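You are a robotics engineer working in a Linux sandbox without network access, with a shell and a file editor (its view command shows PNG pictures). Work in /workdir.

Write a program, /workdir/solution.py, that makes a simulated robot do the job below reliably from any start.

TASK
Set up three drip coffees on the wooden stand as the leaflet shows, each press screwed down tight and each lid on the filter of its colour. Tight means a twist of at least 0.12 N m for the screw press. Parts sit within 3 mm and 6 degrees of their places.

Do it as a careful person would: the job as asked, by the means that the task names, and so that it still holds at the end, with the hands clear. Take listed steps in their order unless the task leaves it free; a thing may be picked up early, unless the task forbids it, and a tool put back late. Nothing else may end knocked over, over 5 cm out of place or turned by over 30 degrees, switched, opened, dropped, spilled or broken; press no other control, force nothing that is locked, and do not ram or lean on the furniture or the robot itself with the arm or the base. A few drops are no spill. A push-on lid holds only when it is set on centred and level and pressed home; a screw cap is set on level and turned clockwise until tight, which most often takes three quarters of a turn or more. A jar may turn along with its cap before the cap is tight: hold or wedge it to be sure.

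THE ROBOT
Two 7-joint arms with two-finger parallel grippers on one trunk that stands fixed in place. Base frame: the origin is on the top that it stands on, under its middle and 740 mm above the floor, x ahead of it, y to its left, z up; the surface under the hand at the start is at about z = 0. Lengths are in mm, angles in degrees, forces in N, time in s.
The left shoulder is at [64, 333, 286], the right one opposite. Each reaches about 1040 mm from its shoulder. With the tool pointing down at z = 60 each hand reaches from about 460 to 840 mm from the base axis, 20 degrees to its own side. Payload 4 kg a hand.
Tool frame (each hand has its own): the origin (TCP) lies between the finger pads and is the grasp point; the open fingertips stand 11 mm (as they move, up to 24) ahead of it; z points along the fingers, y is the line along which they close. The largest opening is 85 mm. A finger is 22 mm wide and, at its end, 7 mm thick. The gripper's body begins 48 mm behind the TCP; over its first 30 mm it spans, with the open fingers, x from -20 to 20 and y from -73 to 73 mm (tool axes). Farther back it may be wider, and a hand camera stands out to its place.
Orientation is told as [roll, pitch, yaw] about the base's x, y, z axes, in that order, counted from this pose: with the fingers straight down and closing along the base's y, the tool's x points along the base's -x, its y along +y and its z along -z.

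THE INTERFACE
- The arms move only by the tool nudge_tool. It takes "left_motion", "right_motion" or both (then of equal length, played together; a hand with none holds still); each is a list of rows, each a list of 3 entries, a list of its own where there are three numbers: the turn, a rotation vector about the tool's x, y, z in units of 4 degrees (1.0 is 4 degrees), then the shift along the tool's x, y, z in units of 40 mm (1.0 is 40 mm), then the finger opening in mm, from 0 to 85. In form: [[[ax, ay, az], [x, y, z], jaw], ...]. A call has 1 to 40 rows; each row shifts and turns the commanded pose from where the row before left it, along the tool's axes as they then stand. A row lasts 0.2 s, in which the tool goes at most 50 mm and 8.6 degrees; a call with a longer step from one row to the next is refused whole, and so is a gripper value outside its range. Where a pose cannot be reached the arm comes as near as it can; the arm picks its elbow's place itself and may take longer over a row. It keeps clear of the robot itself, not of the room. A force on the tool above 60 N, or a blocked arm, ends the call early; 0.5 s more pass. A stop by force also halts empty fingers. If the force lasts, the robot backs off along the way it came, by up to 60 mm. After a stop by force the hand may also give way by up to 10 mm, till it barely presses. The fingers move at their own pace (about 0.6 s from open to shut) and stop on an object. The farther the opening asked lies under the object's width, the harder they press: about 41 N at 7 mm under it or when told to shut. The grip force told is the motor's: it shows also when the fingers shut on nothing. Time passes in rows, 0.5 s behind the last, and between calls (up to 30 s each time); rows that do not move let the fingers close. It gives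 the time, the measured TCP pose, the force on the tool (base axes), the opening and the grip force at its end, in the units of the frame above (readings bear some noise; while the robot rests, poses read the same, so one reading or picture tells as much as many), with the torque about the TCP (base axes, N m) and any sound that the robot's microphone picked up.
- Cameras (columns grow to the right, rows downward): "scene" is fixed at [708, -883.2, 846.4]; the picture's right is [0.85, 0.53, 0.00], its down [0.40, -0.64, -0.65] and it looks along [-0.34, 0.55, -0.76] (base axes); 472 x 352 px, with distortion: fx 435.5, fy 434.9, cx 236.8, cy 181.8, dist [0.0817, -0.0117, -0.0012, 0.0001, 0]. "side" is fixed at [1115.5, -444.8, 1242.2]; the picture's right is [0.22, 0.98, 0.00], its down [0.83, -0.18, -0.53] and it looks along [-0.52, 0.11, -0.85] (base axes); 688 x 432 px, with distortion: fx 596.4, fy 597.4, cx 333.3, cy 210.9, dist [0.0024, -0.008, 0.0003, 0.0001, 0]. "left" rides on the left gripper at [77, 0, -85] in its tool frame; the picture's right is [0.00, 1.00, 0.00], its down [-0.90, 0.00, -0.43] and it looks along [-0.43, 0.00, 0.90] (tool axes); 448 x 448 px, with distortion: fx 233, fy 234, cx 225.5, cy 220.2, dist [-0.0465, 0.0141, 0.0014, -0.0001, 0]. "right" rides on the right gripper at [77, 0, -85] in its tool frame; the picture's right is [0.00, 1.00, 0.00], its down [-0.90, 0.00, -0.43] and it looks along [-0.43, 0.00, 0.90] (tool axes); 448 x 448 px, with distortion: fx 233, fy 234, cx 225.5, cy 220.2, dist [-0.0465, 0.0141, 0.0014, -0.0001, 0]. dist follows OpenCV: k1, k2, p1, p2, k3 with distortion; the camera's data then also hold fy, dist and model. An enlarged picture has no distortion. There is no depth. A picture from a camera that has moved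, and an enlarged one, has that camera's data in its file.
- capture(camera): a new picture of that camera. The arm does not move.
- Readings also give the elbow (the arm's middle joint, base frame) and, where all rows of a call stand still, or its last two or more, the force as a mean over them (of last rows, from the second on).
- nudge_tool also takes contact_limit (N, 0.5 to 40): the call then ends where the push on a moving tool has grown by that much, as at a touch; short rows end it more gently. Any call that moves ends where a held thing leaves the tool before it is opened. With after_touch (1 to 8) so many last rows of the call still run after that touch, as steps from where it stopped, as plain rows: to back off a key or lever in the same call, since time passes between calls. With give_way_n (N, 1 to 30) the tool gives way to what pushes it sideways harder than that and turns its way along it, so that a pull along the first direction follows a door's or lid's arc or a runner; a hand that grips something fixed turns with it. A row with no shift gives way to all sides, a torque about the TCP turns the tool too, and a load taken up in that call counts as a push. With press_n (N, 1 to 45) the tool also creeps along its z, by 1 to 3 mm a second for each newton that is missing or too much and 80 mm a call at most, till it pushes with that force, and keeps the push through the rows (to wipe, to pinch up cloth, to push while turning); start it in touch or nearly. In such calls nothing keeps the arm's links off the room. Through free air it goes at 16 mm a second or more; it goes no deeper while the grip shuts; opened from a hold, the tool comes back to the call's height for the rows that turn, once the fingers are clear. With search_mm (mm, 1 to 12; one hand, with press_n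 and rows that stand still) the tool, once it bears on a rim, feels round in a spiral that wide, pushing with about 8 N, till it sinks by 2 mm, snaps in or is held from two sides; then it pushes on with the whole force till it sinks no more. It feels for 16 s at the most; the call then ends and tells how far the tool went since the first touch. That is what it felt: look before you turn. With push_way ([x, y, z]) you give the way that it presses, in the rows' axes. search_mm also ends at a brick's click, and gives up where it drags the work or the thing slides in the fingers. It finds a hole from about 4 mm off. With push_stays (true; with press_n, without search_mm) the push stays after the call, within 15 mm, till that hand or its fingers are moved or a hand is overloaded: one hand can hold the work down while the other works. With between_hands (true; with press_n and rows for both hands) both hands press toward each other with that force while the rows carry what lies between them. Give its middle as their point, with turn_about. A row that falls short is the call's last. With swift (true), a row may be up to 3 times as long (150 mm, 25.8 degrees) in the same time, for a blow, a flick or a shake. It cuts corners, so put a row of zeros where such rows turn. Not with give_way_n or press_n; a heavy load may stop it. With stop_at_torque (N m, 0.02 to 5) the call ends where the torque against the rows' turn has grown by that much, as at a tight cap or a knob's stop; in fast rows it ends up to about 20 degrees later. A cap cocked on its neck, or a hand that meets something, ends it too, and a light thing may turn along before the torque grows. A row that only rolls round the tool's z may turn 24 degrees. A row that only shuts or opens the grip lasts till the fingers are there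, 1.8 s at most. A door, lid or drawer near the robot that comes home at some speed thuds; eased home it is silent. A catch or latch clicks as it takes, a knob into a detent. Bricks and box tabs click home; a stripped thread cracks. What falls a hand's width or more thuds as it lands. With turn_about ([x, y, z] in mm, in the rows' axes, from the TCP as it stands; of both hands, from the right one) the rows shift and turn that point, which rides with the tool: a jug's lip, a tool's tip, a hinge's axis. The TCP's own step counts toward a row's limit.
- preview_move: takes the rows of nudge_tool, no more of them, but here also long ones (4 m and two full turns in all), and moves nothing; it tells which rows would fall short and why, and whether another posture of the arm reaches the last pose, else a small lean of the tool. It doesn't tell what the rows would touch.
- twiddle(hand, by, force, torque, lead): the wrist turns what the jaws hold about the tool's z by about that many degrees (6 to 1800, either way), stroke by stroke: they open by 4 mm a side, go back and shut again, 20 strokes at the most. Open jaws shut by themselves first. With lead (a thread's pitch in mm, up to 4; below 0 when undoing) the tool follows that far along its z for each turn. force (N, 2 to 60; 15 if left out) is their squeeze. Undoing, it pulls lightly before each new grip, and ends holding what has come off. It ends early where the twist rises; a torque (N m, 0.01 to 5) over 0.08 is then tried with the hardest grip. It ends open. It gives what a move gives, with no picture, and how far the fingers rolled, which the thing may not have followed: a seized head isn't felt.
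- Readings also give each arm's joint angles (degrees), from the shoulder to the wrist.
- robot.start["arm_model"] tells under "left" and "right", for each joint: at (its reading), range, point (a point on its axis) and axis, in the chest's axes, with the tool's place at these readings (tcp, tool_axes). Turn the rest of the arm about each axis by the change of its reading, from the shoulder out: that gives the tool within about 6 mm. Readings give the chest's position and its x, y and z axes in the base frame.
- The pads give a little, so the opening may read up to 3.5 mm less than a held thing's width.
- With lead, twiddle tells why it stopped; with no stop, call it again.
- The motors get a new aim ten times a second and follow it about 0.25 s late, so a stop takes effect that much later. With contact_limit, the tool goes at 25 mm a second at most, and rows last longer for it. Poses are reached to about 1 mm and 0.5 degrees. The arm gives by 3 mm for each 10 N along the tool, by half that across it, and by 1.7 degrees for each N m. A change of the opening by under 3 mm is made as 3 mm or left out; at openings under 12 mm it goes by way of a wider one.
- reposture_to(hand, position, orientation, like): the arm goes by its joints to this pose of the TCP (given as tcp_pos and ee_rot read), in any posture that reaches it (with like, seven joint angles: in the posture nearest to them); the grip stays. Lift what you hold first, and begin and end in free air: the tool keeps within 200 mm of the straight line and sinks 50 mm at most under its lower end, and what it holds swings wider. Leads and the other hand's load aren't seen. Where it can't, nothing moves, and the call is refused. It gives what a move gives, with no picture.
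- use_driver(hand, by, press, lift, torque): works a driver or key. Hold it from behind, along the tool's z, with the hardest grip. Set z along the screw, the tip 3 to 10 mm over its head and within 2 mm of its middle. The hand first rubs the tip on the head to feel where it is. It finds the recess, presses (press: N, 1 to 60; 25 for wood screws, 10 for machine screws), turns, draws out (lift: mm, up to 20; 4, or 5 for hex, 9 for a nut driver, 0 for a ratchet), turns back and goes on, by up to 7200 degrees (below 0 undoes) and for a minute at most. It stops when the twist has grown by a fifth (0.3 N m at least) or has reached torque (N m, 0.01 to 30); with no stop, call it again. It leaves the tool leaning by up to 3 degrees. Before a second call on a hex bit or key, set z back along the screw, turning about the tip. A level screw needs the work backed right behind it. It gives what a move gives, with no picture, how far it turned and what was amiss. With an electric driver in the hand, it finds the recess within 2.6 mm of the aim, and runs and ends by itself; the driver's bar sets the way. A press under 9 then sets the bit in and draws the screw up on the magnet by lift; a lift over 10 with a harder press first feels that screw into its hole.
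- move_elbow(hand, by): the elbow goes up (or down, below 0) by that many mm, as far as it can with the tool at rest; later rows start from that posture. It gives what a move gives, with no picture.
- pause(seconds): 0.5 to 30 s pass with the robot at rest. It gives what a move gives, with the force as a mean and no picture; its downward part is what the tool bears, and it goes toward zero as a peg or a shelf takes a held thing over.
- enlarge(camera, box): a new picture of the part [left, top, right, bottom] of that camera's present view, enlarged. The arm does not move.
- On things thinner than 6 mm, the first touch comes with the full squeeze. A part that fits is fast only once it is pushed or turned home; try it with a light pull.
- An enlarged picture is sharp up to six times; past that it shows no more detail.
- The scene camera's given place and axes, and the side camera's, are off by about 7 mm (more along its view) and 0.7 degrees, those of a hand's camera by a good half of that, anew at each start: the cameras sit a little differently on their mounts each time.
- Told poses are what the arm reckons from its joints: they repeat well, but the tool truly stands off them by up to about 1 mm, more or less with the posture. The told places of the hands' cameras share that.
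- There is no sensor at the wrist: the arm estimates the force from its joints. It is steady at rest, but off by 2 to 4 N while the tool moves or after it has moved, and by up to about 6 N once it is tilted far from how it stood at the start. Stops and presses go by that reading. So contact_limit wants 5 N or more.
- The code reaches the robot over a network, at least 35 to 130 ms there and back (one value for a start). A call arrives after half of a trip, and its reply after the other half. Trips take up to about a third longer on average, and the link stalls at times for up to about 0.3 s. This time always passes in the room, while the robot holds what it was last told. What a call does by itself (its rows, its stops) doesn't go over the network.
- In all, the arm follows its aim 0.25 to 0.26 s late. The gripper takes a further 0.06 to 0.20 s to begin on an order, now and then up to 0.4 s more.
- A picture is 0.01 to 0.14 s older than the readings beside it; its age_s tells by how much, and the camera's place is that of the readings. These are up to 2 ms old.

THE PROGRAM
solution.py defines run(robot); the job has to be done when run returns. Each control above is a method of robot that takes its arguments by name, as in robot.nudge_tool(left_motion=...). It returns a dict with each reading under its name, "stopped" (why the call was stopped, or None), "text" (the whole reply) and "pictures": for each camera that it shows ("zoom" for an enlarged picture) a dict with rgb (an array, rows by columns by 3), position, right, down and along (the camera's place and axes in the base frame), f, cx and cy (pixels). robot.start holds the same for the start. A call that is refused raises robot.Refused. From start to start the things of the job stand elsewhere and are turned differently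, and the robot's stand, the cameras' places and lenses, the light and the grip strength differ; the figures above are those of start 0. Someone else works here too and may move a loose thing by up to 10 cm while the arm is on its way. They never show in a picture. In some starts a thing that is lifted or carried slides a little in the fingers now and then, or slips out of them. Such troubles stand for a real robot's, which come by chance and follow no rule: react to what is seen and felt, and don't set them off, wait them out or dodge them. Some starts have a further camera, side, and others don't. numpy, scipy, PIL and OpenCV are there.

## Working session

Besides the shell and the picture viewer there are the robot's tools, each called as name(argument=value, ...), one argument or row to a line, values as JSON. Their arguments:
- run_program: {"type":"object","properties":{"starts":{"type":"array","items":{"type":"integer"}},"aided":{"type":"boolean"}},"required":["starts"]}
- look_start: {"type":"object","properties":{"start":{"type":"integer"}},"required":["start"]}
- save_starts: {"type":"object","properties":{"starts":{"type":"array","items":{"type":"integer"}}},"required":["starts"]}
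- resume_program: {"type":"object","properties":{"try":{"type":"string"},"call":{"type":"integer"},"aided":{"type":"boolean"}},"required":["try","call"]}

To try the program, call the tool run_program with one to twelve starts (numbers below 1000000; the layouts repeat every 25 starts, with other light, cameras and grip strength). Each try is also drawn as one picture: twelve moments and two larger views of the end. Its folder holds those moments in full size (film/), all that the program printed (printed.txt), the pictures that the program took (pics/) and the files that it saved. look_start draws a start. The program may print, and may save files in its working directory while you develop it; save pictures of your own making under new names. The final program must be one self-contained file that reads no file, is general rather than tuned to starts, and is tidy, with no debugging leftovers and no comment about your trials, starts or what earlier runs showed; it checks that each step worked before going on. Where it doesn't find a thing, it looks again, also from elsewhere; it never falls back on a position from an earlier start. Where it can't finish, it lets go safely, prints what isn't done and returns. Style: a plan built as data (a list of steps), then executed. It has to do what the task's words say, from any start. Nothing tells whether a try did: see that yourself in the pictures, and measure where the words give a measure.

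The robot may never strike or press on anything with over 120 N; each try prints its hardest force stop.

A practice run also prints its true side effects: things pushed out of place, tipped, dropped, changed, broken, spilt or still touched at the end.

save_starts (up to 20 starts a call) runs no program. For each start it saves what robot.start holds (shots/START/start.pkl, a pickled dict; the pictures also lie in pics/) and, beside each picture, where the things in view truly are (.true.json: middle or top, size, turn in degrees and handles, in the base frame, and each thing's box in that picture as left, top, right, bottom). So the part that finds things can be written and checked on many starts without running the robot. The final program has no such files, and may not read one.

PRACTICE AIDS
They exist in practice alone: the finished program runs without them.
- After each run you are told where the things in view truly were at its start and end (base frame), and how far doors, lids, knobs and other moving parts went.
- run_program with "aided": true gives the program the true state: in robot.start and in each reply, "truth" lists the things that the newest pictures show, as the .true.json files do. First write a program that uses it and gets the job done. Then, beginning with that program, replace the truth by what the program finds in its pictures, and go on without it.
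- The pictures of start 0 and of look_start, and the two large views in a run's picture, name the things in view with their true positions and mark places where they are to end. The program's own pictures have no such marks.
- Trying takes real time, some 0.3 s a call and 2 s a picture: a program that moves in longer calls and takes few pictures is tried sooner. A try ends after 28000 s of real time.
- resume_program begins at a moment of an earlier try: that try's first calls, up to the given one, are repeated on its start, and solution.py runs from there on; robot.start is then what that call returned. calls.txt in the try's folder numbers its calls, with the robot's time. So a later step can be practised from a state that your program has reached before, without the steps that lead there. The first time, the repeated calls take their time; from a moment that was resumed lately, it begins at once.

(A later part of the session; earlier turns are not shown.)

```bash
cd /workdir && cat src/p1_head.py src/p2_see.py
```

```text
"""Sets up three drip coffees on the wooden stand, in the order of the leaflet.

The hand cameras find the parts by their round edges. Every part is looked at
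before it is gripped, in the fingers, and again once it sits in its place.
Lengths are in mm, angles in degrees, poses are 4 x 4 matrices in the base frame.
"""
import itertools
from contextlib import suppress
from dataclasses import dataclass

import cv2
import numpy as np
from scipy.ndimage import maximum_filter
from scipy.optimize import least_squares
from scipy.spatial import cKDTree
from scipy.spatial.transform import Rotation


class Trouble(Exception):
    """A step did not work as planned."""


class Missing(Trouble):
    """A thing, given after the words, is not where it was; None stands for the stand."""


# ------------------------------------------------------------------ poses

UP = np.array([0.0, 0.0, 1.0])
FINGERS_DOWN = np.diag([-1.0, 1.0, -1.0, 1.0])
inv = np.linalg.inv
norm = np.linalg.norm


def frame(place=(0, 0, 0), yaw=0.0, pitch=0.0, roll=0.0):
    pose = np.eye(4)
    pose[:3, :3] = Rotation.from_euler("xyz", [roll, pitch, yaw], degrees=True).as_matrix()
    pose[:3, 3] = place
    return pose


def small_move(six):
    """The pose given by a shift and a rotation vector."""
    pose = np.eye(4)
    pose[:3, :3] = Rotation.from_rotvec(six[3:], degrees=True).as_matrix()
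    pose[:3, 3] = six[:3]
    return pose


def shifted(pose, by):
    pose = pose.copy()
    pose[:3, 3] += by
    return pose


def apply(pose, points):
    return np.asarray(points, float) @ pose[:3, :3].T + pose[:3, 3]


def unit(vectors):
    return vectors / np.maximum(norm(vectors, axis=-1, keepdims=True), 1e-9)


def wrap(angle, period=360.0):
    return (angle + period / 2) % period - period / 2


def heading(vector):
    return np.degrees(np.arctan2(vector[1], vector[0]))


def yaw_of(pose):
    return heading(pose[:3, 0])


def tilt_of(pose):
    return np.degrees(np.arccos(min(1.0, pose[2, 2])))


def level(pose, height):
    """The pose set upright at a height."""
    return frame((*pose[:2, 3], height), yaw_of(pose))


def same_way(pose, like):
    """The pose, or the same turned half round, whichever points more like the other."""
    return pose @ frame(yaw=180 * (pose[:3, 0] @ like[:3, 0] < 0))


def apart(a, b):
    """The level distance between two poses."""
    return norm(a[:2, 3] - b[:2, 3])


def turn_between(a, b):
    return Rotation.from_matrix(a[:3, :3].T @ b[:3, :3]).as_rotvec(degrees=True)


# ------------------------------------------------------------------ the parts

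def ring(radius, height, centre=(0.0, 0.0), count=60, first=0.0):
    """Points and tangents along a level circle."""
    a = np.radians(first + np.linspace(0, 360, count, endpoint=False))
    return np.c_[centre[0] + radius * np.cos(a), centre[1] + radius * np.sin(a), np.full(count, height),
                 -np.sin(a), np.cos(a), np.zeros(count)]


def stroke(a, b, count=20):
    """Points and tangents along a line, short of its ends."""
    way = np.subtract(b, a)
    return np.c_[a + np.linspace(0.12, 0.88, count)[:, None] * way, np.tile(unit(way), (count, 1))]


def outline(corners):
    return np.vstack([stroke(a, b) for a, b in zip(corners, corners[1:] + corners[:1])])


def rectangle(x, y, z):
    return [(-x, -y, z), (x, -y, z), (x, y, z), (-x, y, z)]


@dataclass(frozen=True)
class Kind:
    """A kind of part, measured from the middle of its foot."""
    radius: float
    height: float
    rings: tuple        # (radius, height) of its sharp round edges, the plainest first
    core: tuple         # (radius, height) of the body that hides edges behind it
    solids: tuple       # (radius, height) of cylinders that together hold it

    @property
    def edges(self):
        return np.vstack([ring(*edge) for edge in self.rings])


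KINDS = {
    "glass": Kind(33.0, 85.0, ((24.7, 23.4), (33.0, 84.5), (29.95, 84.5)), (0.0, 0.0), ((33, 85),)),
    "filter": Kind(44.5, 60.0, ((44.05, 8.3), (30.5, 59.5), (27.3, 59.5)), (31.3, 58.5), ((44.5, 60),)),
    "press": Kind(26.0, 46.0, ((26.0, 2.65),), (9.0, 46.0), ((26, 4), (12, 46))),
    "lid": Kind(32.5, 34.0, ((32.5, 7.7), (27.0, 15.25), (7.9, 32.3)), (0.0, 0.0), ((32.5, 20), (12, 34))),
}
PALE_KINDS, COLOURS = ("glass", "press"), ("red", "gold", "teal")
PRESS_HOLES = np.vstack([ring(10.0, 3.0, count=8), ring(16.25, 3.0, count=14, first=9.0), ring(22.5, 3.0, count=20)])[:, :3]
EAR_RADIUS, EAR_HEIGHT = 37.5, 47.5


@dataclass(frozen=True)
class Lie:
    """A way in which a part lies when it has fallen over, and which of its edges then show from above."""
    tilt: float
    middle: float       # height of its middle over the table
    rings: tuple
    arcs: tuple = ()    # rings of which only the upper half shows
    sides: tuple = ()   # (radius, height) at both ends of each straight piece of its outline

    @property
    def edges(self):
        return np.vstack([ring(*edge, count=40) for edge in self.rings]
                         + [ring(*edge, count=40)[11:30] for edge in self.arcs]
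                         + [stroke((0, side * a[0], a[1]), (0, side * b[0], b[1])) for a, b in self.sides for side in (-1, 1)])


FILTER_SIDE = ((26.2, 0.3),), ((42.9, 6.1), (43.8, 9.2), (30.2, 60.4)), (((30.4, 12), (30.5, 45)),)
LIES = {
    "glass": [Lie(86.0, 30.0, ((32.0, 85.3),), ((25.0, 24.3), (23.6, 9.5), (25.8, 0.0)), (((26.0, 0), (33.1, 85)),))],
    "filter": [Lie(105.0, 37.0, *FILTER_SIDE), Lie(92.0, 43.5, *FILTER_SIDE), Lie(180.0, 30.0, ((43.0, 7.0), (26.3, 0.0)))],
    "press": [Lie(112.0, 16.0, ((26.0, 0.0),), ((26.0, 3.0),), (((5.8, 10), (5.8, 30)),))],
    "lid": [Lie(136.0, 18.0, ((32.8, 6.4), (26.6, 1.0), (23.3, -0.5)))],
}


def lying(kind, tilt, middle):
    """The pose of a tilted part whose middle is at this height over the origin."""
    return frame((0, 0, middle), pitch=tilt) @ frame((0, 0, -KINDS[kind].height / 2))


STAND_HALF, STAND_TOP = (175.0, 53.0), 22.0
HOLLOWS, HOLLOW_RADIUS, HOLLOW_FLOOR = (-115.0, 0.0, 115.0), 30.1, 11.0
STAND_EDGES = np.vstack([outline(rectangle(*STAND_HALF, STAND_TOP))]
                        + [ring(HOLLOW_RADIUS, STAND_TOP, (x, 0.0)) for x in HOLLOWS])

LEAFLET_HALF, LEAFLET_RUN, LEAFLET_TOP, LEAFLET_DEPTH = 210.0, 152.0, 265.0, 195.0


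def on_leaflet(across, up):
    """Points of the leaflet's face, across in -1..1 and up in 0..1, from the middle of its lower edge."""
    across, up = np.broadcast_arrays(across, up)
    return np.stack([across * LEAFLET_HALF, up * LEAFLET_RUN, up * LEAFLET_TOP], axis=-1)


@dataclass(eq=False)
class Thing:
    kind: str
    colour: str
    pose: np.ndarray
    placed: bool = False

    def __str__(self):
        return f"{self.colour} {self.kind}".strip()

    @property
    def fallen(self):
        return tilt_of(self.pose) > 60

    @property
    def astray_on_stand(self):
        return self.pose[2, 3] > 5 and not self.placed and not self.fallen

    @property
    def body(self):
        """The upright cylinder round it."""
        radius, height = KINDS[self.kind].radius, KINDS[self.kind].height
        if self.fallen:
            return level(self.pose @ frame((0, 0, height / 2)), 0), np.hypot(radius, height / 2), 2 * radius
        return self.pose, radius, height

    @property
    def solids(self):
        """Upright cylinders (x, y, z, radius, height) that together hold it."""
        pose, *whole = self.body
        return [(*pose[:3, 3], *size) for size in ([whole] if self.fallen else KINDS[self.kind].solids)]


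def hull(pose, radius, height, margin=0.0):
    """Points round a cylinder."""
    return apply(pose, np.vstack([ring(radius + margin, level, count=16)[:, :3] for level in (0, height)]))


# ------------------------------------------------------------------ pictures

def camera_pose(picture):
    pose = np.eye(4)
    pose[:3, :3] = Rotation.from_matrix(np.c_[picture["right"], picture["down"], picture["along"]]).as_matrix()
    pose[:3, 3] = picture["position"]
    return pose


def pinhole(lens, pose, points):
    """Pixels of points for a camera at this pose; far outside the picture for those it cannot show."""
    local = (points - pose[:3, 3]) @ pose[:3, :3]
    depth = np.maximum(local[..., 2], 1e-3)
    x, y = np.clip(local[..., 0] / depth, -2, 2), np.clip(local[..., 1] / depth, -2, 2)
    k1, k2, p1, p2, _ = lens.get("dist", (0, 0, 0, 0, 0))
    rr = x * x + y * y
    bulge = 1 + k1 * rr + k2 * rr * rr
    x, y = x * bulge + 2 * p1 * x * y + p2 * (rr + 2 * x * x), y * bulge + 2 * p2 * x * y + p1 * (rr + 2 * y * y)
    return np.stack([lens["cx"] + lens["f"] * x, lens["cy"] + lens.get("fy", lens["f"]) * y], axis=-1)


def sample(image, pixels):
    """Values of an image at pixels of any shape."""
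    flat = pixels.reshape(-1, 2).astype(np.float32)
    padded = np.resize(flat, (len(flat) // 1024 + 1, 1024, 2))
    values = cv2.remap(image, padded, None, cv2.INTER_LINEAR, borderMode=cv2.BORDER_REPLICATE)
    return values.reshape(-1, *image.shape[2:])[:len(flat)].reshape(pixels.shape[:-1] + image.shape[2:])


def closed(image, radius):
    """The image with its dark spots up to this radius filled in."""
    return cv2.morphologyEx(image, cv2.MORPH_CLOSE, cv2.getStructuringElement(cv2.MORPH_ELLIPSE, (2 * int(radius) + 1,) * 2))


def colour_masks(rgb):
    """Which pixels look like which material; hues are taken relative to the green table."""
    shade = cv2.GaussianBlur(rgb.astype(np.float32), (0, 0), 0.6) + 2
    red, blue = np.log(shade[..., 0] / shade[..., 1]), np.log(shade[..., 2] / shade[..., 1])
    green = (red < -0.08) & (red > -0.45) & (blue < -0.03) & (blue > -0.45) & (shade[..., 1] > 60)
    table = [np.median(c[green]) for c in (red, blue, shade[..., 1])] if green.mean() > 0.05 else (-0.14, -0.19, 170)
    red, blue, light = red - table[0], blue - table[1], shade.max(axis=2) / table[2]
    masks = {"table": (abs(red) < 0.075) & (abs(blue) < 0.15) & (light > 0.35),
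             "red": (red > 0.7) & (blue > -0.3) & (light > 0.15),
             "gold": (red > 0.2) & (blue < -0.5) & (light > 0.25),
             "teal": (red < -0.35) & (light > 0.15),
             "wood": (red > 0.3) & (red < 0.8) & (blue > -0.45) & (blue < 0.1) & (light > 0.2),
             "black": (abs(red - 0.16) < 0.2) & (blue > -0.12) & (light < 0.6),
             "pale": (red > 0.075) & (red < 0.3) & (blue > -0.25) & (light > 0.5)}
    masks["print"] = masks["red"] | masks["gold"] | masks["teal"] | masks["wood"]
    return {name: mask.astype(np.float32) for name, mask in masks.items()}


class View:
    """A picture of a hand's camera, with the tool's pose, the camera's place on it and the fingers' opening."""

    def __init__(self, picture, tool, mount, opening):
        self.lens, self.rgb = picture, np.ascontiguousarray(picture["rgb"])
        self.tool, self.pose, self.opening = tool, tool @ mount, opening
        lab = cv2.cvtColor(self.rgb, cv2.COLOR_RGB2LAB).astype(np.float32) * np.float32([1, 2, 2])
        self.lab = cv2.GaussianBlur(lab, (0, 0), 0.8)
        self.masks = colour_masks(self.rgb)

    def project(self, points):
        return pinhole(self.lens, self.pose, points)

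    def scale(self, point):
        """Pixels to the mm at a point."""
        return self.lens["f"] / max((point - self.pose[:3, 3]) @ self.pose[:3, 2], 1.0)

    def shows(self, points):
        """Which points lie in the picture and not behind the gripper."""
        pixels = self.project(points)
        shown = np.all((pixels > 1) & (pixels < np.array(self.rgb.shape[1::-1]) - 2), axis=-1)
        eye, local = apply(inv(self.tool), self.pose[:3, 3]), apply(inv(self.tool), points)
        for face in (12.0, -12.0):
            share = np.minimum((eye[0] - face) / np.maximum(eye[0] - local[..., 0], 1e-3), 1.0)
            x, y, z = np.moveaxis(eye + (local - eye) * share[..., None], -1, 0)
            out, back = abs(y) - self.opening / 2, tip_ahead(self.opening) + 1.5 - z
            finger = (back > 0) & (out > -1.5) & (out < 16 + 1.2 * np.maximum(back - 25, 0))
            shown &= ~((x < 13) & (finger | (z < -38)))
        return shown

    def look_up(self, mask, points):
        return sample(self.masks[mask], self.project(points))

    def edge_field(self, blur):
        """The direction of the edges as doubled angles, of length near 1 where there is one."""
        image = cv2.GaussianBlur(self.lab, (0, 0), blur)
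        return doubled_angles(image, 1.5 / (1 + blur))


def doubled_angles(image, floor):
    gx, gy = cv2.Sobel(image, -1, 1, 0) / 8, cv2.Sobel(image, -1, 0, 1) / 8
    power = (gx * gx + gy * gy).sum(axis=2)
    field = np.dstack([(gx * gx - gy * gy).sum(axis=2), (2 * gx * gy).sum(axis=2)])
    return field / (power + floor * np.sqrt(power) + floor ** 2)[..., None]


def behind(view, points, pose, radius, height):
    """Which points an upright cylinder at this pose hides."""
    eye, local = apply(inv(pose), view.pose[:3, 3]), apply(inv(pose), points)
    levels = np.linspace(np.clip(local[:, 2] + 2, 0, None), height, 12)
    share = ((levels - local[:, 2]) / (eye[2] - local[:, 2]))[..., None]
    return (local[:, 2] < height) & (norm((local + share * (eye - local))[..., :2], axis=-1) < radius).any(axis=0)


# ------------------------------------------------------------------ fitting edges

def edge_pixels(view, edges, poses):
    """Pixels and normals of a model's edges at one or many poses."""
    turn, place = np.swapaxes(poses[..., :3, :3], -1, -2), poses[..., None, :3, 3]
    pixels = view.project(edges[:, :3] @ turn + place)
    tangents = unit(view.project((edges[:, :3] + 0.3 * edges[:, 3:]) @ turn + place) - pixels)
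    return pixels, tangents[..., ::-1] * [1, -1]


def best_match(view, edges, poses, blur):
    """Of many poses, the one whose edges run along those of the picture."""
    field, scores = view.edge_field(max(0.7, blur * view.scale(poses[0][:3, 3]))), []
    for some in np.array_split(poses, len(poses) // 2000 + 1):
        pixels, normals = edge_pixels(view, edges, some)
        found, nx, ny = sample(field, pixels), normals[..., 0], normals[..., 1]
        scores.append((found[..., 0] * (nx * nx - ny * ny) + found[..., 1] * 2 * nx * ny).mean(axis=1))
    return poses[np.concatenate(scores).argmax()]


def find_edges(view, edges, pose, window):
    """The model's points that have an edge of the picture near, with its pixels and normals."""
    pixels, normals = edge_pixels(view, edges, pose)
    reach = max(2.0, window * view.scale(pose[:3, 3]))
    steps = np.arange(-np.ceil(2 * reach) - 1, np.ceil(2 * reach) + 2) / 2
    profile = sample(view.lab, pixels[:, None] + normals[:, None] * steps[:, None])
    slope = norm(profile[:, 2:] - profile[:, :-2], axis=2)
    peak, each = slope.argmax(axis=1), np.arange(len(edges))
    good = (peak > 0) & (peak < slope.shape[1] - 1) & (slope[each, peak] > 1.5)
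    peak = np.clip(peak, 1, slope.shape[1] - 2)
    before, top, after = (slope[each, peak + k] for k in (-1, 0, 1))
    offset = steps[peak + 1] + 0.25 * (before - after) / np.minimum(before - 2 * top + after, -1e-6)
< truncated lines 367-390 >
....array(list(itertools.product(x, y, z, yaw, pitch, roll)), float)
    moves = np.tile(np.eye(4), (len(values), 1, 1))
    moves[:, :3, :3] = Rotation.from_euler("ZYX", values[:, 3:], degrees=True).as_matrix()
    moves[:, :3, 3] = values[:, :3]
    return pose @ moves


def span(reach, step):
    return np.arange(-round(reach / step), round(reach / step) + 1) * step


def visible_edges(view, edges, pose, hiders=()):
    """The edges that neither the gripper nor one of the cylinders (pose, radius, height) hides."""
    points = apply(pose, edges[:, :3])
    shown = view.shows(points)
    for hider in hiders:
        shown &= ~behind(view, points, *hider)
    return edges[shown]


# ------------------------------------------------------------------ finding things

WORK_AREA = (np.arange(-100.0, 950.0, 2.0), np.arange(-780.0, 420.0, 2.0))


def level_grid(xs, ys, height):
    x, y = np.meshgrid(xs, ys)
    return np.dstack([x, y, np.full(x.shape, height)])


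class Layer:
    """A picture laid out on a level plane over the work area."""
    OFFSETS = level_grid(span(60, 2), span(60, 2), 0)
    RADII, DOUBLED = norm(OFFSETS, axis=2), 2 * np.arctan2(OFFSETS[..., 1], OFFSETS[..., 0])

    def __init__(self, view, height):
        points = level_grid(*WORK_AREA, height)
        self.view, self.pixels, self.shown = view, view.project(points), view.shows(points).astype(np.float32)

    def mean_over(self, values, kernel):
        cover = cv2.filter2D(self.shown, -1, abs(kernel) / abs(kernel).sum())
        return cv2.filter2D(values * self.shown, -1, kernel / abs(kernel).sum()) / np.maximum(cover, 0.7)

    def roundness(self, radius):
        """How well the edges run along a circle round each point."""
        field = doubled_angles(cv2.GaussianBlur(sample(self.view.lab, self.pixels), (0, 0), 0.7), 3.0)
        band = np.exp(-(self.RADII - radius) ** 2 / 2)
        return np.maximum(self.mean_over(field[..., 0], band * np.cos(self.DOUBLED))
                          + self.mean_over(field[..., 1], band * np.sin(self.DOUBLED)), 0) * 2 / np.pi

    def filled(self, mask, inner, outer):
        """How much of a band round each point is of a material."""
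        return self.mean_over(sample(self.view.masks[mask], self.pixels), 1.0 * ((self.RADII >= inner) & (self.RADII < outer)))


def peaks(score, least):
    """The cells and places of the work area where a score is highest, the best first."""
    cells = map(tuple, np.argwhere((score > least) & (score == maximum_filter(score, 41))))
    return [(cell, frame((WORK_AREA[0][cell[1]], WORK_AREA[1][cell[0]], 0))) for cell in sorted(cells, key=lambda cell: -score[cell])]


def spot_things(view):
    """All upright parts on the table that a whole picture shows, the plainest first."""
    names, maps = [], []
    for kind, shape in KINDS.items():
        radius, height = shape.rings[0]
        layer = Layer(view, height)
        roundness = layer.roundness(radius)
        if kind == "filter":
            roundness = np.sqrt(roundness * Layer(view, shape.height).roundness(29.0))
        for colour in ("",) if kind in PALE_KINDS else COLOURS:
            inside = layer.filled(colour or "pale", radius - 12, radius - 2)
            around = layer.filled(colour or "pale", radius + 3, radius + 12)
            names.append((kind, colour))
            maps.append(roundness * np.maximum(inside - 0.6 * around, 0))
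    which = np.argmax(maps, axis=0)
    return [Thing(*names[which[cell]], pose) for cell, pose in peaks(np.max(maps, axis=0), 0.15)]


def spot_patches(view, kind, colour):
    """The places on the table where a whole picture shows a lone patch of a part's material."""
    layer, mask = Layer(view, LIES[kind][0].middle), colour or "pale"
    score = (layer.filled(mask, 0, 16) - layer.filled(mask, 48, 60)) * layer.filled("table", 48, 60)
    return [pose for _, pose in peaks(score, 0.15)]


def find_layout(views, probes):
    """The pose on the table at which probes (mask, weight, level points) agree best with the views, and how well."""
    xs, ys = (axis[::2] for axis in WORK_AREA)
    layers = []
    for mask, weight, points in probes:
        grid = level_grid(xs, ys, points[0][2])
        shown = [view.shows(grid) for view in views]
        votes = sum(seen * (2 * view.look_up(mask, grid) - 1) for view, seen in zip(views, shown))
        layers.append((weight * votes / (sum(shown) + 0.3)).astype(np.float32))
    best = (-np.inf, None)
    for yaw in range(0, 360, 3):
        score = 0
        for layer, (_, _, points) in zip(layers, probes):
            kernel = np.zeros((141, 141), np.float32)
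            cells = np.round(apply(frame(yaw=yaw), points)[:, :2] / 4).astype(int) + 70
            np.add.at(kernel, (cells[:, 1], cells[:, 0]), 1 / len(points))
            score = score + cv2.filter2D(layer, -1, kernel, borderType=cv2.BORDER_CONSTANT)
        row, column = np.unravel_index(score.argmax(), score.shape)
        if score[row, column] > best[0]:
            best = (score[row, column], frame((xs[column], ys[row], 0), yaw))
    return best[1], best[0] / sum(abs(weight) for _, weight, _ in probes)


def find_stand(views):
    x, y = STAND_HALF
    pose, agreement = find_layout(views, [("wood", 1, outline(rectangle(x - 8, y - 8, STAND_TOP))[:, :3]),
                                          ("wood", -1, outline(rectangle(x + 18, y + 18, STAND_TOP / 2))[:, :3])])
    return pose if agreement > 0.62 else None


def fit_stand(view, guess, hiders):
    """The stand's exact pose near a guess; None if it is not there."""
    edges = visible_edges(view, STAND_EDGES, guess, hiders)
    if len(edges) < 60:
        return None
    rough = best_match(view, edges[::2], grid_of_poses(guess, span(20, 2), span(20, 2), yaw=span(6, 1)), 1.2)
    pose, agreement = fit_edges(view, edges, rough, np.array([20, 20, 0.5, 0.1, 0.1, 5]), (4, 2.5, 2.5))
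    return level(pose, 0) if agreement > 0.45 else None


def find_leaflet(views):
    def row(left, right, up):
        return on_leaflet(np.linspace(left, right, 30), up)

    pose, agreement = find_layout(views, [
        ("print", 1, row(0.3, 0.91, 0.17)), ("print", 1, row(0.3, 0.91, 0.245)), ("print", 1, row(-0.33, 0.15, 0.14)),
        ("pale", 1, row(-0.95, 0.95, 0.04)), ("pale", 1, row(0.3, 0.95, 0.33)), ("pale", 1, row(-0.95, -0.4, 0.5)),
        ("table", 1, row(-1, 1, 0) - [0, 14, 0])])
    return pose if agreement > 0.55 else None


def read_colour_order(views, leaflet):
    """The colours from left to right in the leaflet's picture from above."""
    votes = np.zeros((3, 3))
    for place, across in enumerate((0.39, 0.605, 0.825)):
        points = apply(leaflet, on_leaflet(across + span(0.06, 0.01), 0.207 + span(0.04, 0.01)[:, None]))
        for view in views:
            votes[place] += [np.mean(view.shows(points) * view.look_up(colour, points)) for colour in COLOURS]
    order = [COLOURS[k] for k in votes.argmax(axis=1)]
    return order if len(set(order)) == 3 and votes.max(axis=1).min() > 0.3 else None


# ------------------------------------------------------------------ measuring things

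STANDING = np.array([20.0, 20.0, 4.0, 1.5, 1.5, 0.01])
RESTING = np.array([20.0, 20.0, 0.5, 0.3, 0.3, 0.01])
TILTED = np.array([20.0, 20.0, 4.0, 8.0, 8.0, 0.01])
HELD = np.array([20.0, 3.0, 20.0, 3.0, 10.0, 0.01])


def locate(view, kind, poses, slack, hiders=()):
    """Searches the poses for a part and fits it. Gives its pose and the share of its edges that agree."""
    shape, middle = KINDS[kind], poses[len(poses) // 2]

    def edges_at(pose):
        return visible_edges(view, shape.edges, pose, [*hiders, (pose, *shape.core)])

    if len(edges_at(middle)) < 0.25 * len(shape.edges):
        return middle, 0.0
    guesses = middle, best_match(view, edges_at(middle)[::len(shape.rings) // 2 + 1], poses, 0.5)
    return max((fit_edges(view, edges_at(pose), pose, slack) for pose in guesses), key=lambda fit: fit[1])


def dark_dots(view, scale):
    """The pixels of dark dots of the size of a press's holes."""
    light = view.lab[..., 0]
    filled = closed(light, 1.3 * scale + 1)
    _, _, boxes, centres = cv2.connectedComponentsWithStats((filled - light > 0.17 * filled + 3).astype(np.uint8))
    dot = (boxes[:, 2:4].max(axis=1) < 2.2 * scale + 3) & (boxes[:, 2:4].min(axis=1) > 0.5 * scale)
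    return np.vstack([centres[dot], [-1e4, -1e4]])


def locate_holes(view, poses, slack, holes=PRESS_HOLES):
    """Searches the poses for a press by the holes in its disc. Gives its pose and how many holes agree."""
    scale = view.scale(poses[len(poses) // 2][:3, 3])
    dots = cKDTree(dark_dots(view, scale))
    off = dots.query(view.project(holes @ np.swapaxes(poses[:, :3, :3], 1, 2) + poses[:, None, :3, 3]))[0] / scale
    pose, move = poses[np.exp(-off ** 2).sum(axis=1).argmax()], np.zeros(6)

    def pixels(six):
        return view.project(apply(pose @ small_move(six), holes))

    for window in (1.5, 0.8, 0.5):
        off, nearest = dots.query(pixels(move))
        near = off < window * scale
        move = least_squares(
            lambda six: np.r_[(pixels(six) - dots.data[nearest])[near].ravel() / scale, 0.2 * six / slack],
            move, loss="soft_l1", f_scale=0.15, x_scale=slack).x
    return pose @ small_move(move), near.sum()


def find_press(view, pose, depth):
    """A press near a pose, turned in any way; None if no holes show there."""
    poses = grid_of_poses(pose, span(1, 1), span(1, 1), span(depth, 2), span(90, 2))
    pose, holes = locate_holes(view, poses, np.array([5.0, 5.0, depth + 1, 1.0, 1.0, 5.0]))
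    return pose if holes >= 12 else None


def find_held(view, kind, pose, turn):
    """A part that may have slid or swung in the fingers, which hold it at this turn; None if it is not there."""
    shape = KINDS[kind]
    if kind == "press":
        pivot = frame((0, 0, shape.height))
        poses = grid_of_poses(pose @ pivot, x=span(8, 1), y=span(1, 1), z=span(12, 1), pitch=span(12, 2)) @ inv(pivot)
        pose, holes = locate_holes(view, poses, HELD, apply(frame(yaw=-turn), PRESS_HOLES))
        return pose if holes >= 12 else None
    edges = visible_edges(view, ring(*shape.rings[0]), pose, [(pose, *shape.core)])
    pose = best_match(view, edges, grid_of_poses(pose, span(12, 1), span(5, 1), span(14, 1)), 0.5)
    pose, pivot = fit_edges(view, edges, pose, STANDING)[0], frame((0, 0, shape.rings[0][1]))
    poses = grid_of_poses(pose @ pivot, x=span(1.5, 0.5), z=span(3, 0.5), pitch=span(14, 1), roll=span(5, 1)) @ inv(pivot)
    pose, agreement = locate(view, kind, poses, HELD)
    return pose if agreement > 0.5 else None


def ear_turn(view, pose):
    """By how much a filter's black ears are turned from the pose's x axis; None if they do not show."""
    black = closed(view.masks["black"], 4 * view.scale(pose[:3, 3]))        # their tops may glint
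    points = apply(pose, np.vstack([ring(radius, EAR_HEIGHT, count=360)[:, :3] for radius in EAR_RADIUS + span(3, 1.5)]))
    shown = (view.shows(points) & ~behind(view, points, pose, *KINDS["filter"].core)).reshape(-1, 360)
    dark, shown = (shown * sample(black, view.project(points)).reshape(-1, 360)).mean(axis=0), shown.mean(axis=0)
    off = abs(wrap(np.arange(360) - np.arange(360)[:, None]))
    peak = (((off < 9) - 0.5 * ((off > 14) & (off < 24))) @ dark).reshape(2, 180).sum(axis=0).argmax()
    ears = off[[peak, peak + 180]] < 18
    weights = dark * ears[ears @ shown > (ears @ shown).max() - 1].sum(axis=0)
    if weights.sum() < 7:
        return None
    return wrap(peak + weights @ wrap(np.arange(360) - peak, 180) / weights.sum(), 180)


def find_part(view, kind, poses, slack, hiders=()):
    """A part among the poses, with its x axis along a filter's ears or a press's tab; None if it is not there."""
    pose, agreement = locate(view, kind, poses, slack, hiders)
    if agreement < 0.55 or kind == "lid" and view.look_up("print", apply(pose, ring(18, 19)[:, :3])).mean() < 0.75:
        return None
    if kind == "filter":
        turn = ear_turn(view, pose)
        return None if turn is None else pose @ frame(yaw=turn)
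    return find_press(view, pose, 0) if kind == "press" else pose


def find_seated(view, kind, pose):
    """A part that has been set down about here, even if it lies cocked; None if it is not there."""
    if kind == "press":
        return find_press(view, pose, 8)
    upright = grid_of_poses(pose, span(6, 1), span(6, 1), span(4, 2))
    cocked = grid_of_poses(shifted(pose, 4 * UP), span(6, 1.5), span(6, 1.5), span(4, 2), span(90, 30), span(12, 4))
    found = find_part(view, kind, upright, TILTED)
    return find_part(view, kind, cocked, TILTED) if found is None else found


def find_fallen(view, kind, colour, place):
    """A part that has fallen over near a place, from a picture taken straight above; None if there is none."""
    fits = [(0.45, None)]
    for lie in LIES[kind]:
        part = lying(kind, lie.tilt, lie.middle)
        edges = np.c_[apply(part, lie.edges[:, :3]), lie.edges[:, 3:] @ part[:3, :3].T]
        pose = best_match(view, edges[::2], grid_of_poses(place, span(42, 3), span(42, 3), yaw=range(0, 360, 6)), 1.5)
        pose = best_match(view, edges, grid_of_poses(pose, span(4, 1), span(4, 1), yaw=span(8, 2)), 0.6)
        pose, agreement = fit_edges(view, edges, pose, np.array([20.0, 20.0, 2.0, 0.5, 3.0, 10.0]))
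        inside = view.look_up(colour or "pale", apply(pose @ part, [(0, 0, height) for height in range(10, 22)])).mean()
        around = view.look_up("table", apply(pose, ring(2 * lie.middle, 0)[:, :3])).mean()
        if abs(pose[2, 3]) < 7 and inside > 0.4 and around > 0.3:
            fits.append((agreement, pose @ part))
    return max(fits, key=lambda fit: fit[0])[1]


def identify(view, spot):
    """The part that an enlarged picture shows at a spotted place, or None."""
    eye, seen = view.pose[:3, 3], apply(spot.pose, [0, 0, KINDS[spot.kind].rings[0][1]])
    for kind in (spot.kind,) if spot.colour else ("press", "glass"):
        place = eye + (seen - eye) * (eye[2] - KINDS[kind].rings[0][1]) / (eye[2] - seen[2])
        pose = find_part(view, kind, grid_of_poses(frame(place * [1, 1, 0]), span(7, 1), span(7, 1), span(12, 4)), STANDING)
        if pose is not None:
            return Thing(kind, spot.colour, level(pose, 0))
    return None


def solve_mounting(sightings, part):
    """The camera's error on its mount, from (view, edges found) of one upright part; also the misfit left."""
    def misfits(values):
        correction, pose = small_move(values[:6]), shifted(part, (*values[6:], 0))
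        return np.concatenate([misfit(view, view.pose @ correction, pose, found) for view, found in sightings]
                              + [values[:6] / [8, 8, 8, 0.8, 0.8, 0.8]])

    fit = least_squares(misfits, np.zeros(8), loss="soft_l1", f_scale=0.2)
    return small_move(fit.x[:6]), np.percentile(abs(fit.fun), 75)
```

```bash
cd /workdir && cat src/p3_arm.py
```

```text
# ------------------------------------------------------------------ the arms

UPPER_ARM, FOREARM, WRIST = 421.0, 314.4, 309.5
SPAN = (265.0, 718.0)       # shoulder to wrist, short of the elbow's limits
BEND = (14.0, 112.0)        # between forearm and tool
ROLL, TWIST = 100.0, 152.0  # of the forearm and of the last joint, either way
OPEN = 85.0
GIVE = 0.42                 # mm that a push of 1 N puts between the aim and the tool
STILL = [[0, 0, 0], [0, 0, 0]]


def tip_ahead(opening):
    """How far the fingertips stand ahead of the TCP."""
    return np.interp(opening, [0, 20, 40, 60, 75, 85], [24.5, 24.0, 22.5, 19.0, 15.0, 11.0])


def chain(a, b, radius):
    """Balls (x, y, z, radius) along a line."""
    count = int(norm(np.subtract(b, a)) / radius) + 2
    return np.c_[np.linspace(a, b, count), np.full(count, radius)]


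def moved_balls(pose, balls):
    return np.c_[apply(pose, balls[:, :3]), balls[:, 3]]


def hand_balls(opening):
    """Balls that fill the fingers, the gripper, its cameras and the wrist (tool frame)."""
    half, tip = opening / 2, tip_ahead(opening)
    finger = [(-7, half + 4, tip - 4, 4), (7, half + 4, tip - 4, 4), (0, half + 7, tip - 14, 8),
              (0, half + 7, tip - 26, 10), (0, half + 12, tip - 42, 14), (0, half / 2 + 32, -40, 16),
              (0, half / 5 + 48, -72, 18), (0, 20, -62, 20), (58, 28, -155, 24)]
    body = [(0, 0, -100, 42), (-46, 0, -108, 24), (80, 0, -100, 22)]
    return np.vstack([finger, np.multiply(finger, [1, -1, 1, 1]), body,
                      chain([0, 0, -145], [0, 0, -WRIST], 48)])


REST_BEARINGS = {"right": (-70, -35), "left": (70, 35, 0, -20)}
MAST = np.vstack([[(0, 0, 25, 56), (-5, 0, 100, 50), (-110, 0, 900, 100)],
                  chain([0, 0, 130], [-150, 0, 800], 28)])


def tool_pose(place, yaw, pitch=0.0):
    """The fingers point down; with a positive pitch their tips lean to the camera's side."""
    return frame(place, yaw, pitch) @ FINGERS_DOWN


def line(start, goal):
    """Poses along a straight way."""
    shift, swing = goal[:3, 3] - start[:3, 3], turn_between(start, goal)
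    count = int(max(norm(shift) / 30, norm(swing) / 7)) + 1
    return [shifted(start @ small_move(np.r_[0, 0, 0, swing * share]), shift * share)
            for share in np.arange(1, count + 1) / count]


class Arm:
    """One arm: its readings, its camera, what it can reach, and its moves."""

    def __init__(self, robot, name, readings):
        self.robot, self.name, self.readings = robot, name, readings
        model = robot.start["arm_model"][name]
        self.shoulder = np.array([*model["point"][0][:2], readings["chest position"][2]])
        self.twist_sign = -np.sign(np.dot(model["axis"][6], np.array(model["tool_axes"])[:, 2]))
        self.lens = robot.start["pictures"][name]
        self.mount = inv(self.pose) @ camera_pose(self.lens)
        self.aim, self.jaw, self.load = self.pose, OPEN, None
        self.rest = self.resting(REST_BEARINGS[name][-1])

    def reading(self, what):
        return np.array(self.readings[f"{self.name}_{what}"], float)

    @property
    def pose(self):
        return frame(self.reading("tcp_pos"), *self.reading("ee_rot")[::-1]) @ FINGERS_DOWN

    # what it sees

    def view(self, picture):
        return View(picture, self.pose, self.mount, float(self.reading("width")))

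    def look(self):
        return self.view(self.call("capture", camera=self.name)["pictures"][self.name])

    def zoom(self, points):
        """An enlarged picture of these points."""
        pixels = pinhole(self.lens, self.pose @ self.mount, points)
        size = np.array(self.lens["rgb"].shape[1::-1])
        half = int(np.clip(np.ptp(pixels, axis=0).max(), size.min() / 6, size.min()) / 2)
        middle = np.clip((pixels.min(axis=0) + pixels.max(axis=0)) / 2, half, size - half).astype(int)
        box = np.r_[middle - half, middle + half].tolist()
        return self.view(self.call("enlarge", camera=self.name, box=box)["pictures"]["zoom"])

    # what it can reach

    def polar(self, pose):
        """Bearing and radius of the wrist, height of the TCP, twist, pitch and roll of a pose."""
        wrist = pose[:3, 3] - WRIST * pose[:3, 2] - self.shoulder
        roll, pitch, yaw = Rotation.from_matrix((pose @ FINGERS_DOWN)[:3, :3]).as_euler("xyz", degrees=True)
        bearing = heading(wrist)
        return np.array([bearing, norm(wrist[:2]), pose[2, 3], wrap(yaw - bearing - 180), pitch, roll])

    def from_polar(self, bearing, radius, height, twist=0.0, pitch=0.0, roll=0.0):
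        """The pose with these values, drawn in or pushed out as far as the arm needs."""
        pose = frame((0, 0, height), bearing + twist + 180, pitch, roll) @ FINGERS_DOWN
        rise = height - WRIST * pose[2, 2] - self.shoulder[2]
        radius = np.clip(radius, *np.sqrt(np.maximum(np.square(SPAN) - rise ** 2, 1.0)) + [0.01, -0.01])
        way = np.array([np.cos(np.radians(bearing)), np.sin(np.radians(bearing))])
        pose[:2, 3] = self.shoulder[:2] + radius * way + WRIST * pose[:2, 2]
        return pose

    def raised(self, pose, by):
        return self.from_polar(*self.polar(pose) + [0, 0, by, 0, 0, 0])

    def resting(self, bearing):
        return self.from_polar(bearing, 290, 370)

    def over(self, place, twist=0.0):
        """The upright pose at a place; with no twist the camera is on the far side."""
        return tool_pose(place, heading(place - self.shoulder) + 180 + twist)

    def posture(self, pose):
        """Elbow, wrist and strain with the elbow up; a strain over 1 is out of reach."""
        wrist = pose[:3, 3] - WRIST * pose[:3, 2]
        reach, way = norm(wrist - self.shoulder), unit(wrist - self.shoulder)
        along = np.clip((UPPER_ARM ** 2 - FOREARM ** 2 + reach ** 2) / (2 * reach), -UPPER_ARM, UPPER_ARM)
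        elbow = self.shoulder + along * way + np.sqrt(UPPER_ARM ** 2 - along ** 2) * unit(UP - way * way[2])
        forearm = pose[:3, :3].T @ unit(wrist - elbow)
        hinge = pose[:3, :3].T @ unit(np.cross(UP, way))
        bend = np.degrees(np.arccos(np.clip(forearm[2], -1, 1)))
        roll = heading([np.cross(hinge, forearm)[2], hinge[2]])
        strain = max(abs(2 * reach - sum(SPAN)) / np.ptp(SPAN), abs(2 * bend - sum(BEND)) / np.ptp(BEND),
                     abs(roll) / ROLL, abs(heading(forearm)) / TWIST, abs(heading(way)) / 150)
        return elbow, wrist, strain

    def column(self):
        return chain(self.shoulder * [1, 1, 0], self.shoulder, 50)

    def links(self, pose):
        elbow, wrist, _ = self.posture(pose)
        return np.vstack([chain(self.shoulder + 60 * UP, elbow, 52), chain(elbow, wrist, 50)])

    def balls(self, pose):
        return np.vstack([self.column(), self.links(pose), moved_balls(pose, hand_balls(OPEN))])

    def sweep(self, goal, height, pull=0.0):
        """Poses that swing round the shoulder to a goal, at least so high and drawn in halfway by so much."""
        first, last = self.polar(self.pose), self.polar(goal)
        felt = self.twist_sign * self.reading("joint angles")[6]
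        first[3] = felt + wrap(first[3] - felt)
        corners = [first, first.copy(), (first + last) / 2, last.copy(), last]
        corners[2][1:3] = corners[2][1] - pull, min(first[2], last[2])
        for corner in corners[1:4]:
            corner[2] = max(height, corner[2])
        path = []
        for a, b in zip(corners, corners[1:]):
            arc = np.radians(b[0] - a[0]) * max(a[1], b[1])
            count = int(max(norm([arc, *(b - a)[1:3]]) / 30, norm((b - a)[3:]) / 7)) + 1
            if norm(b - a) > 1:
                path += [self.from_polar(*values) for values in np.linspace(a, b, count + 1)[1:]]
        return path[:-1] + [goal]

    def can_follow(self, path):
        rows = self.rows(path[:-1:len(path) // 39 + 1] + path[-1:], step=1e4, turn=1e4)
        return "fall short" not in self.robot.preview_move(**{f"{self.name}_motion": rows})["text"]

    # its moves

    def rows(self, path, step=45.0, turn=8.0):
        rows, here = [], self.aim
        for goal in path:
            shift, swing = goal[:3, 3] - here[:3, 3], turn_between(here, goal)
            count = int(max(norm(shift) / step, norm(swing) / turn)) + 1
            axes, each = here[:3, :3], Rotation.from_rotvec(swing / count, degrees=True).as_matrix()
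            for _ in range(count):
                rows.append([list(swing / count / 4), list(axes.T @ shift / count / 40), self.jaw])
                axes = axes @ each
            here = goal
        return rows

    def call(self, control, **arguments):
        reply = getattr(self.robot, control)(**arguments)
        self.readings.update(reply)
        return reply

    def play(self, rows, goal, **options):
        """Runs rows that lead to a goal; returns why they stopped early, or None."""
        for at in range(0, len(rows), 40):
            stopped = self.call("nudge_tool", **{f"{self.name}_motion": rows[at:at + 40]}, **options)["stopped"]
            if stopped:
                break
        # Rows count from the arm's own aim, which the readings follow only to within a step of its motors.
        miss = np.r_[apply(inv(goal), self.pose[:3, 3]), turn_between(goal, self.pose)]
        arrived = not stopped and abs(miss).max() < 1.2
        self.aim = goal @ small_move(0.3 * miss) if arrived else self.pose
        return stopped

    def move(self, *path):
        """Moves through free air, and gently with a part in the fingers."""
        rows = self.rows(path, 16.0, 7.0) if self.load else self.rows(path)
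        stopped = self.play(rows + [STILL + [self.jaw]], path[-1])
        if stopped:
            raise Trouble(f"the {self.name} arm was stopped: {stopped}")

    def settle(self, goal):
        """Moves to a near pose, as exactly as the motors can."""
        for _ in range(3):
            self.move(goal)
            if norm(self.pose[:3, 3] - goal[:3, 3]) < 0.7 and norm(turn_between(self.pose, goal)) < 0.5:
                return
        if norm(self.pose[:3, 3] - goal[:3, 3]) > 2.0:
            raise Trouble(f"the {self.name} arm does not reach its aim")

    def feel(self, goal, step):
        """Moves gently till the goal or a touch; says whether it touched."""
        return bool(self.play(self.rows([goal], step), goal, contact_limit=7))

    def set_jaw(self, opening):
        self.jaw = float(opening)
        self.play([STILL + [self.jaw]], self.aim)
        return float(self.reading("width"))

    def lift_elbow(self):
        """Brings back an elbow that has wandered to the side."""
        if norm(self.reading("elbow") - self.posture(self.pose)[0]) > 120:
            self.call("move_elbow", hand=self.name, by=300)
```

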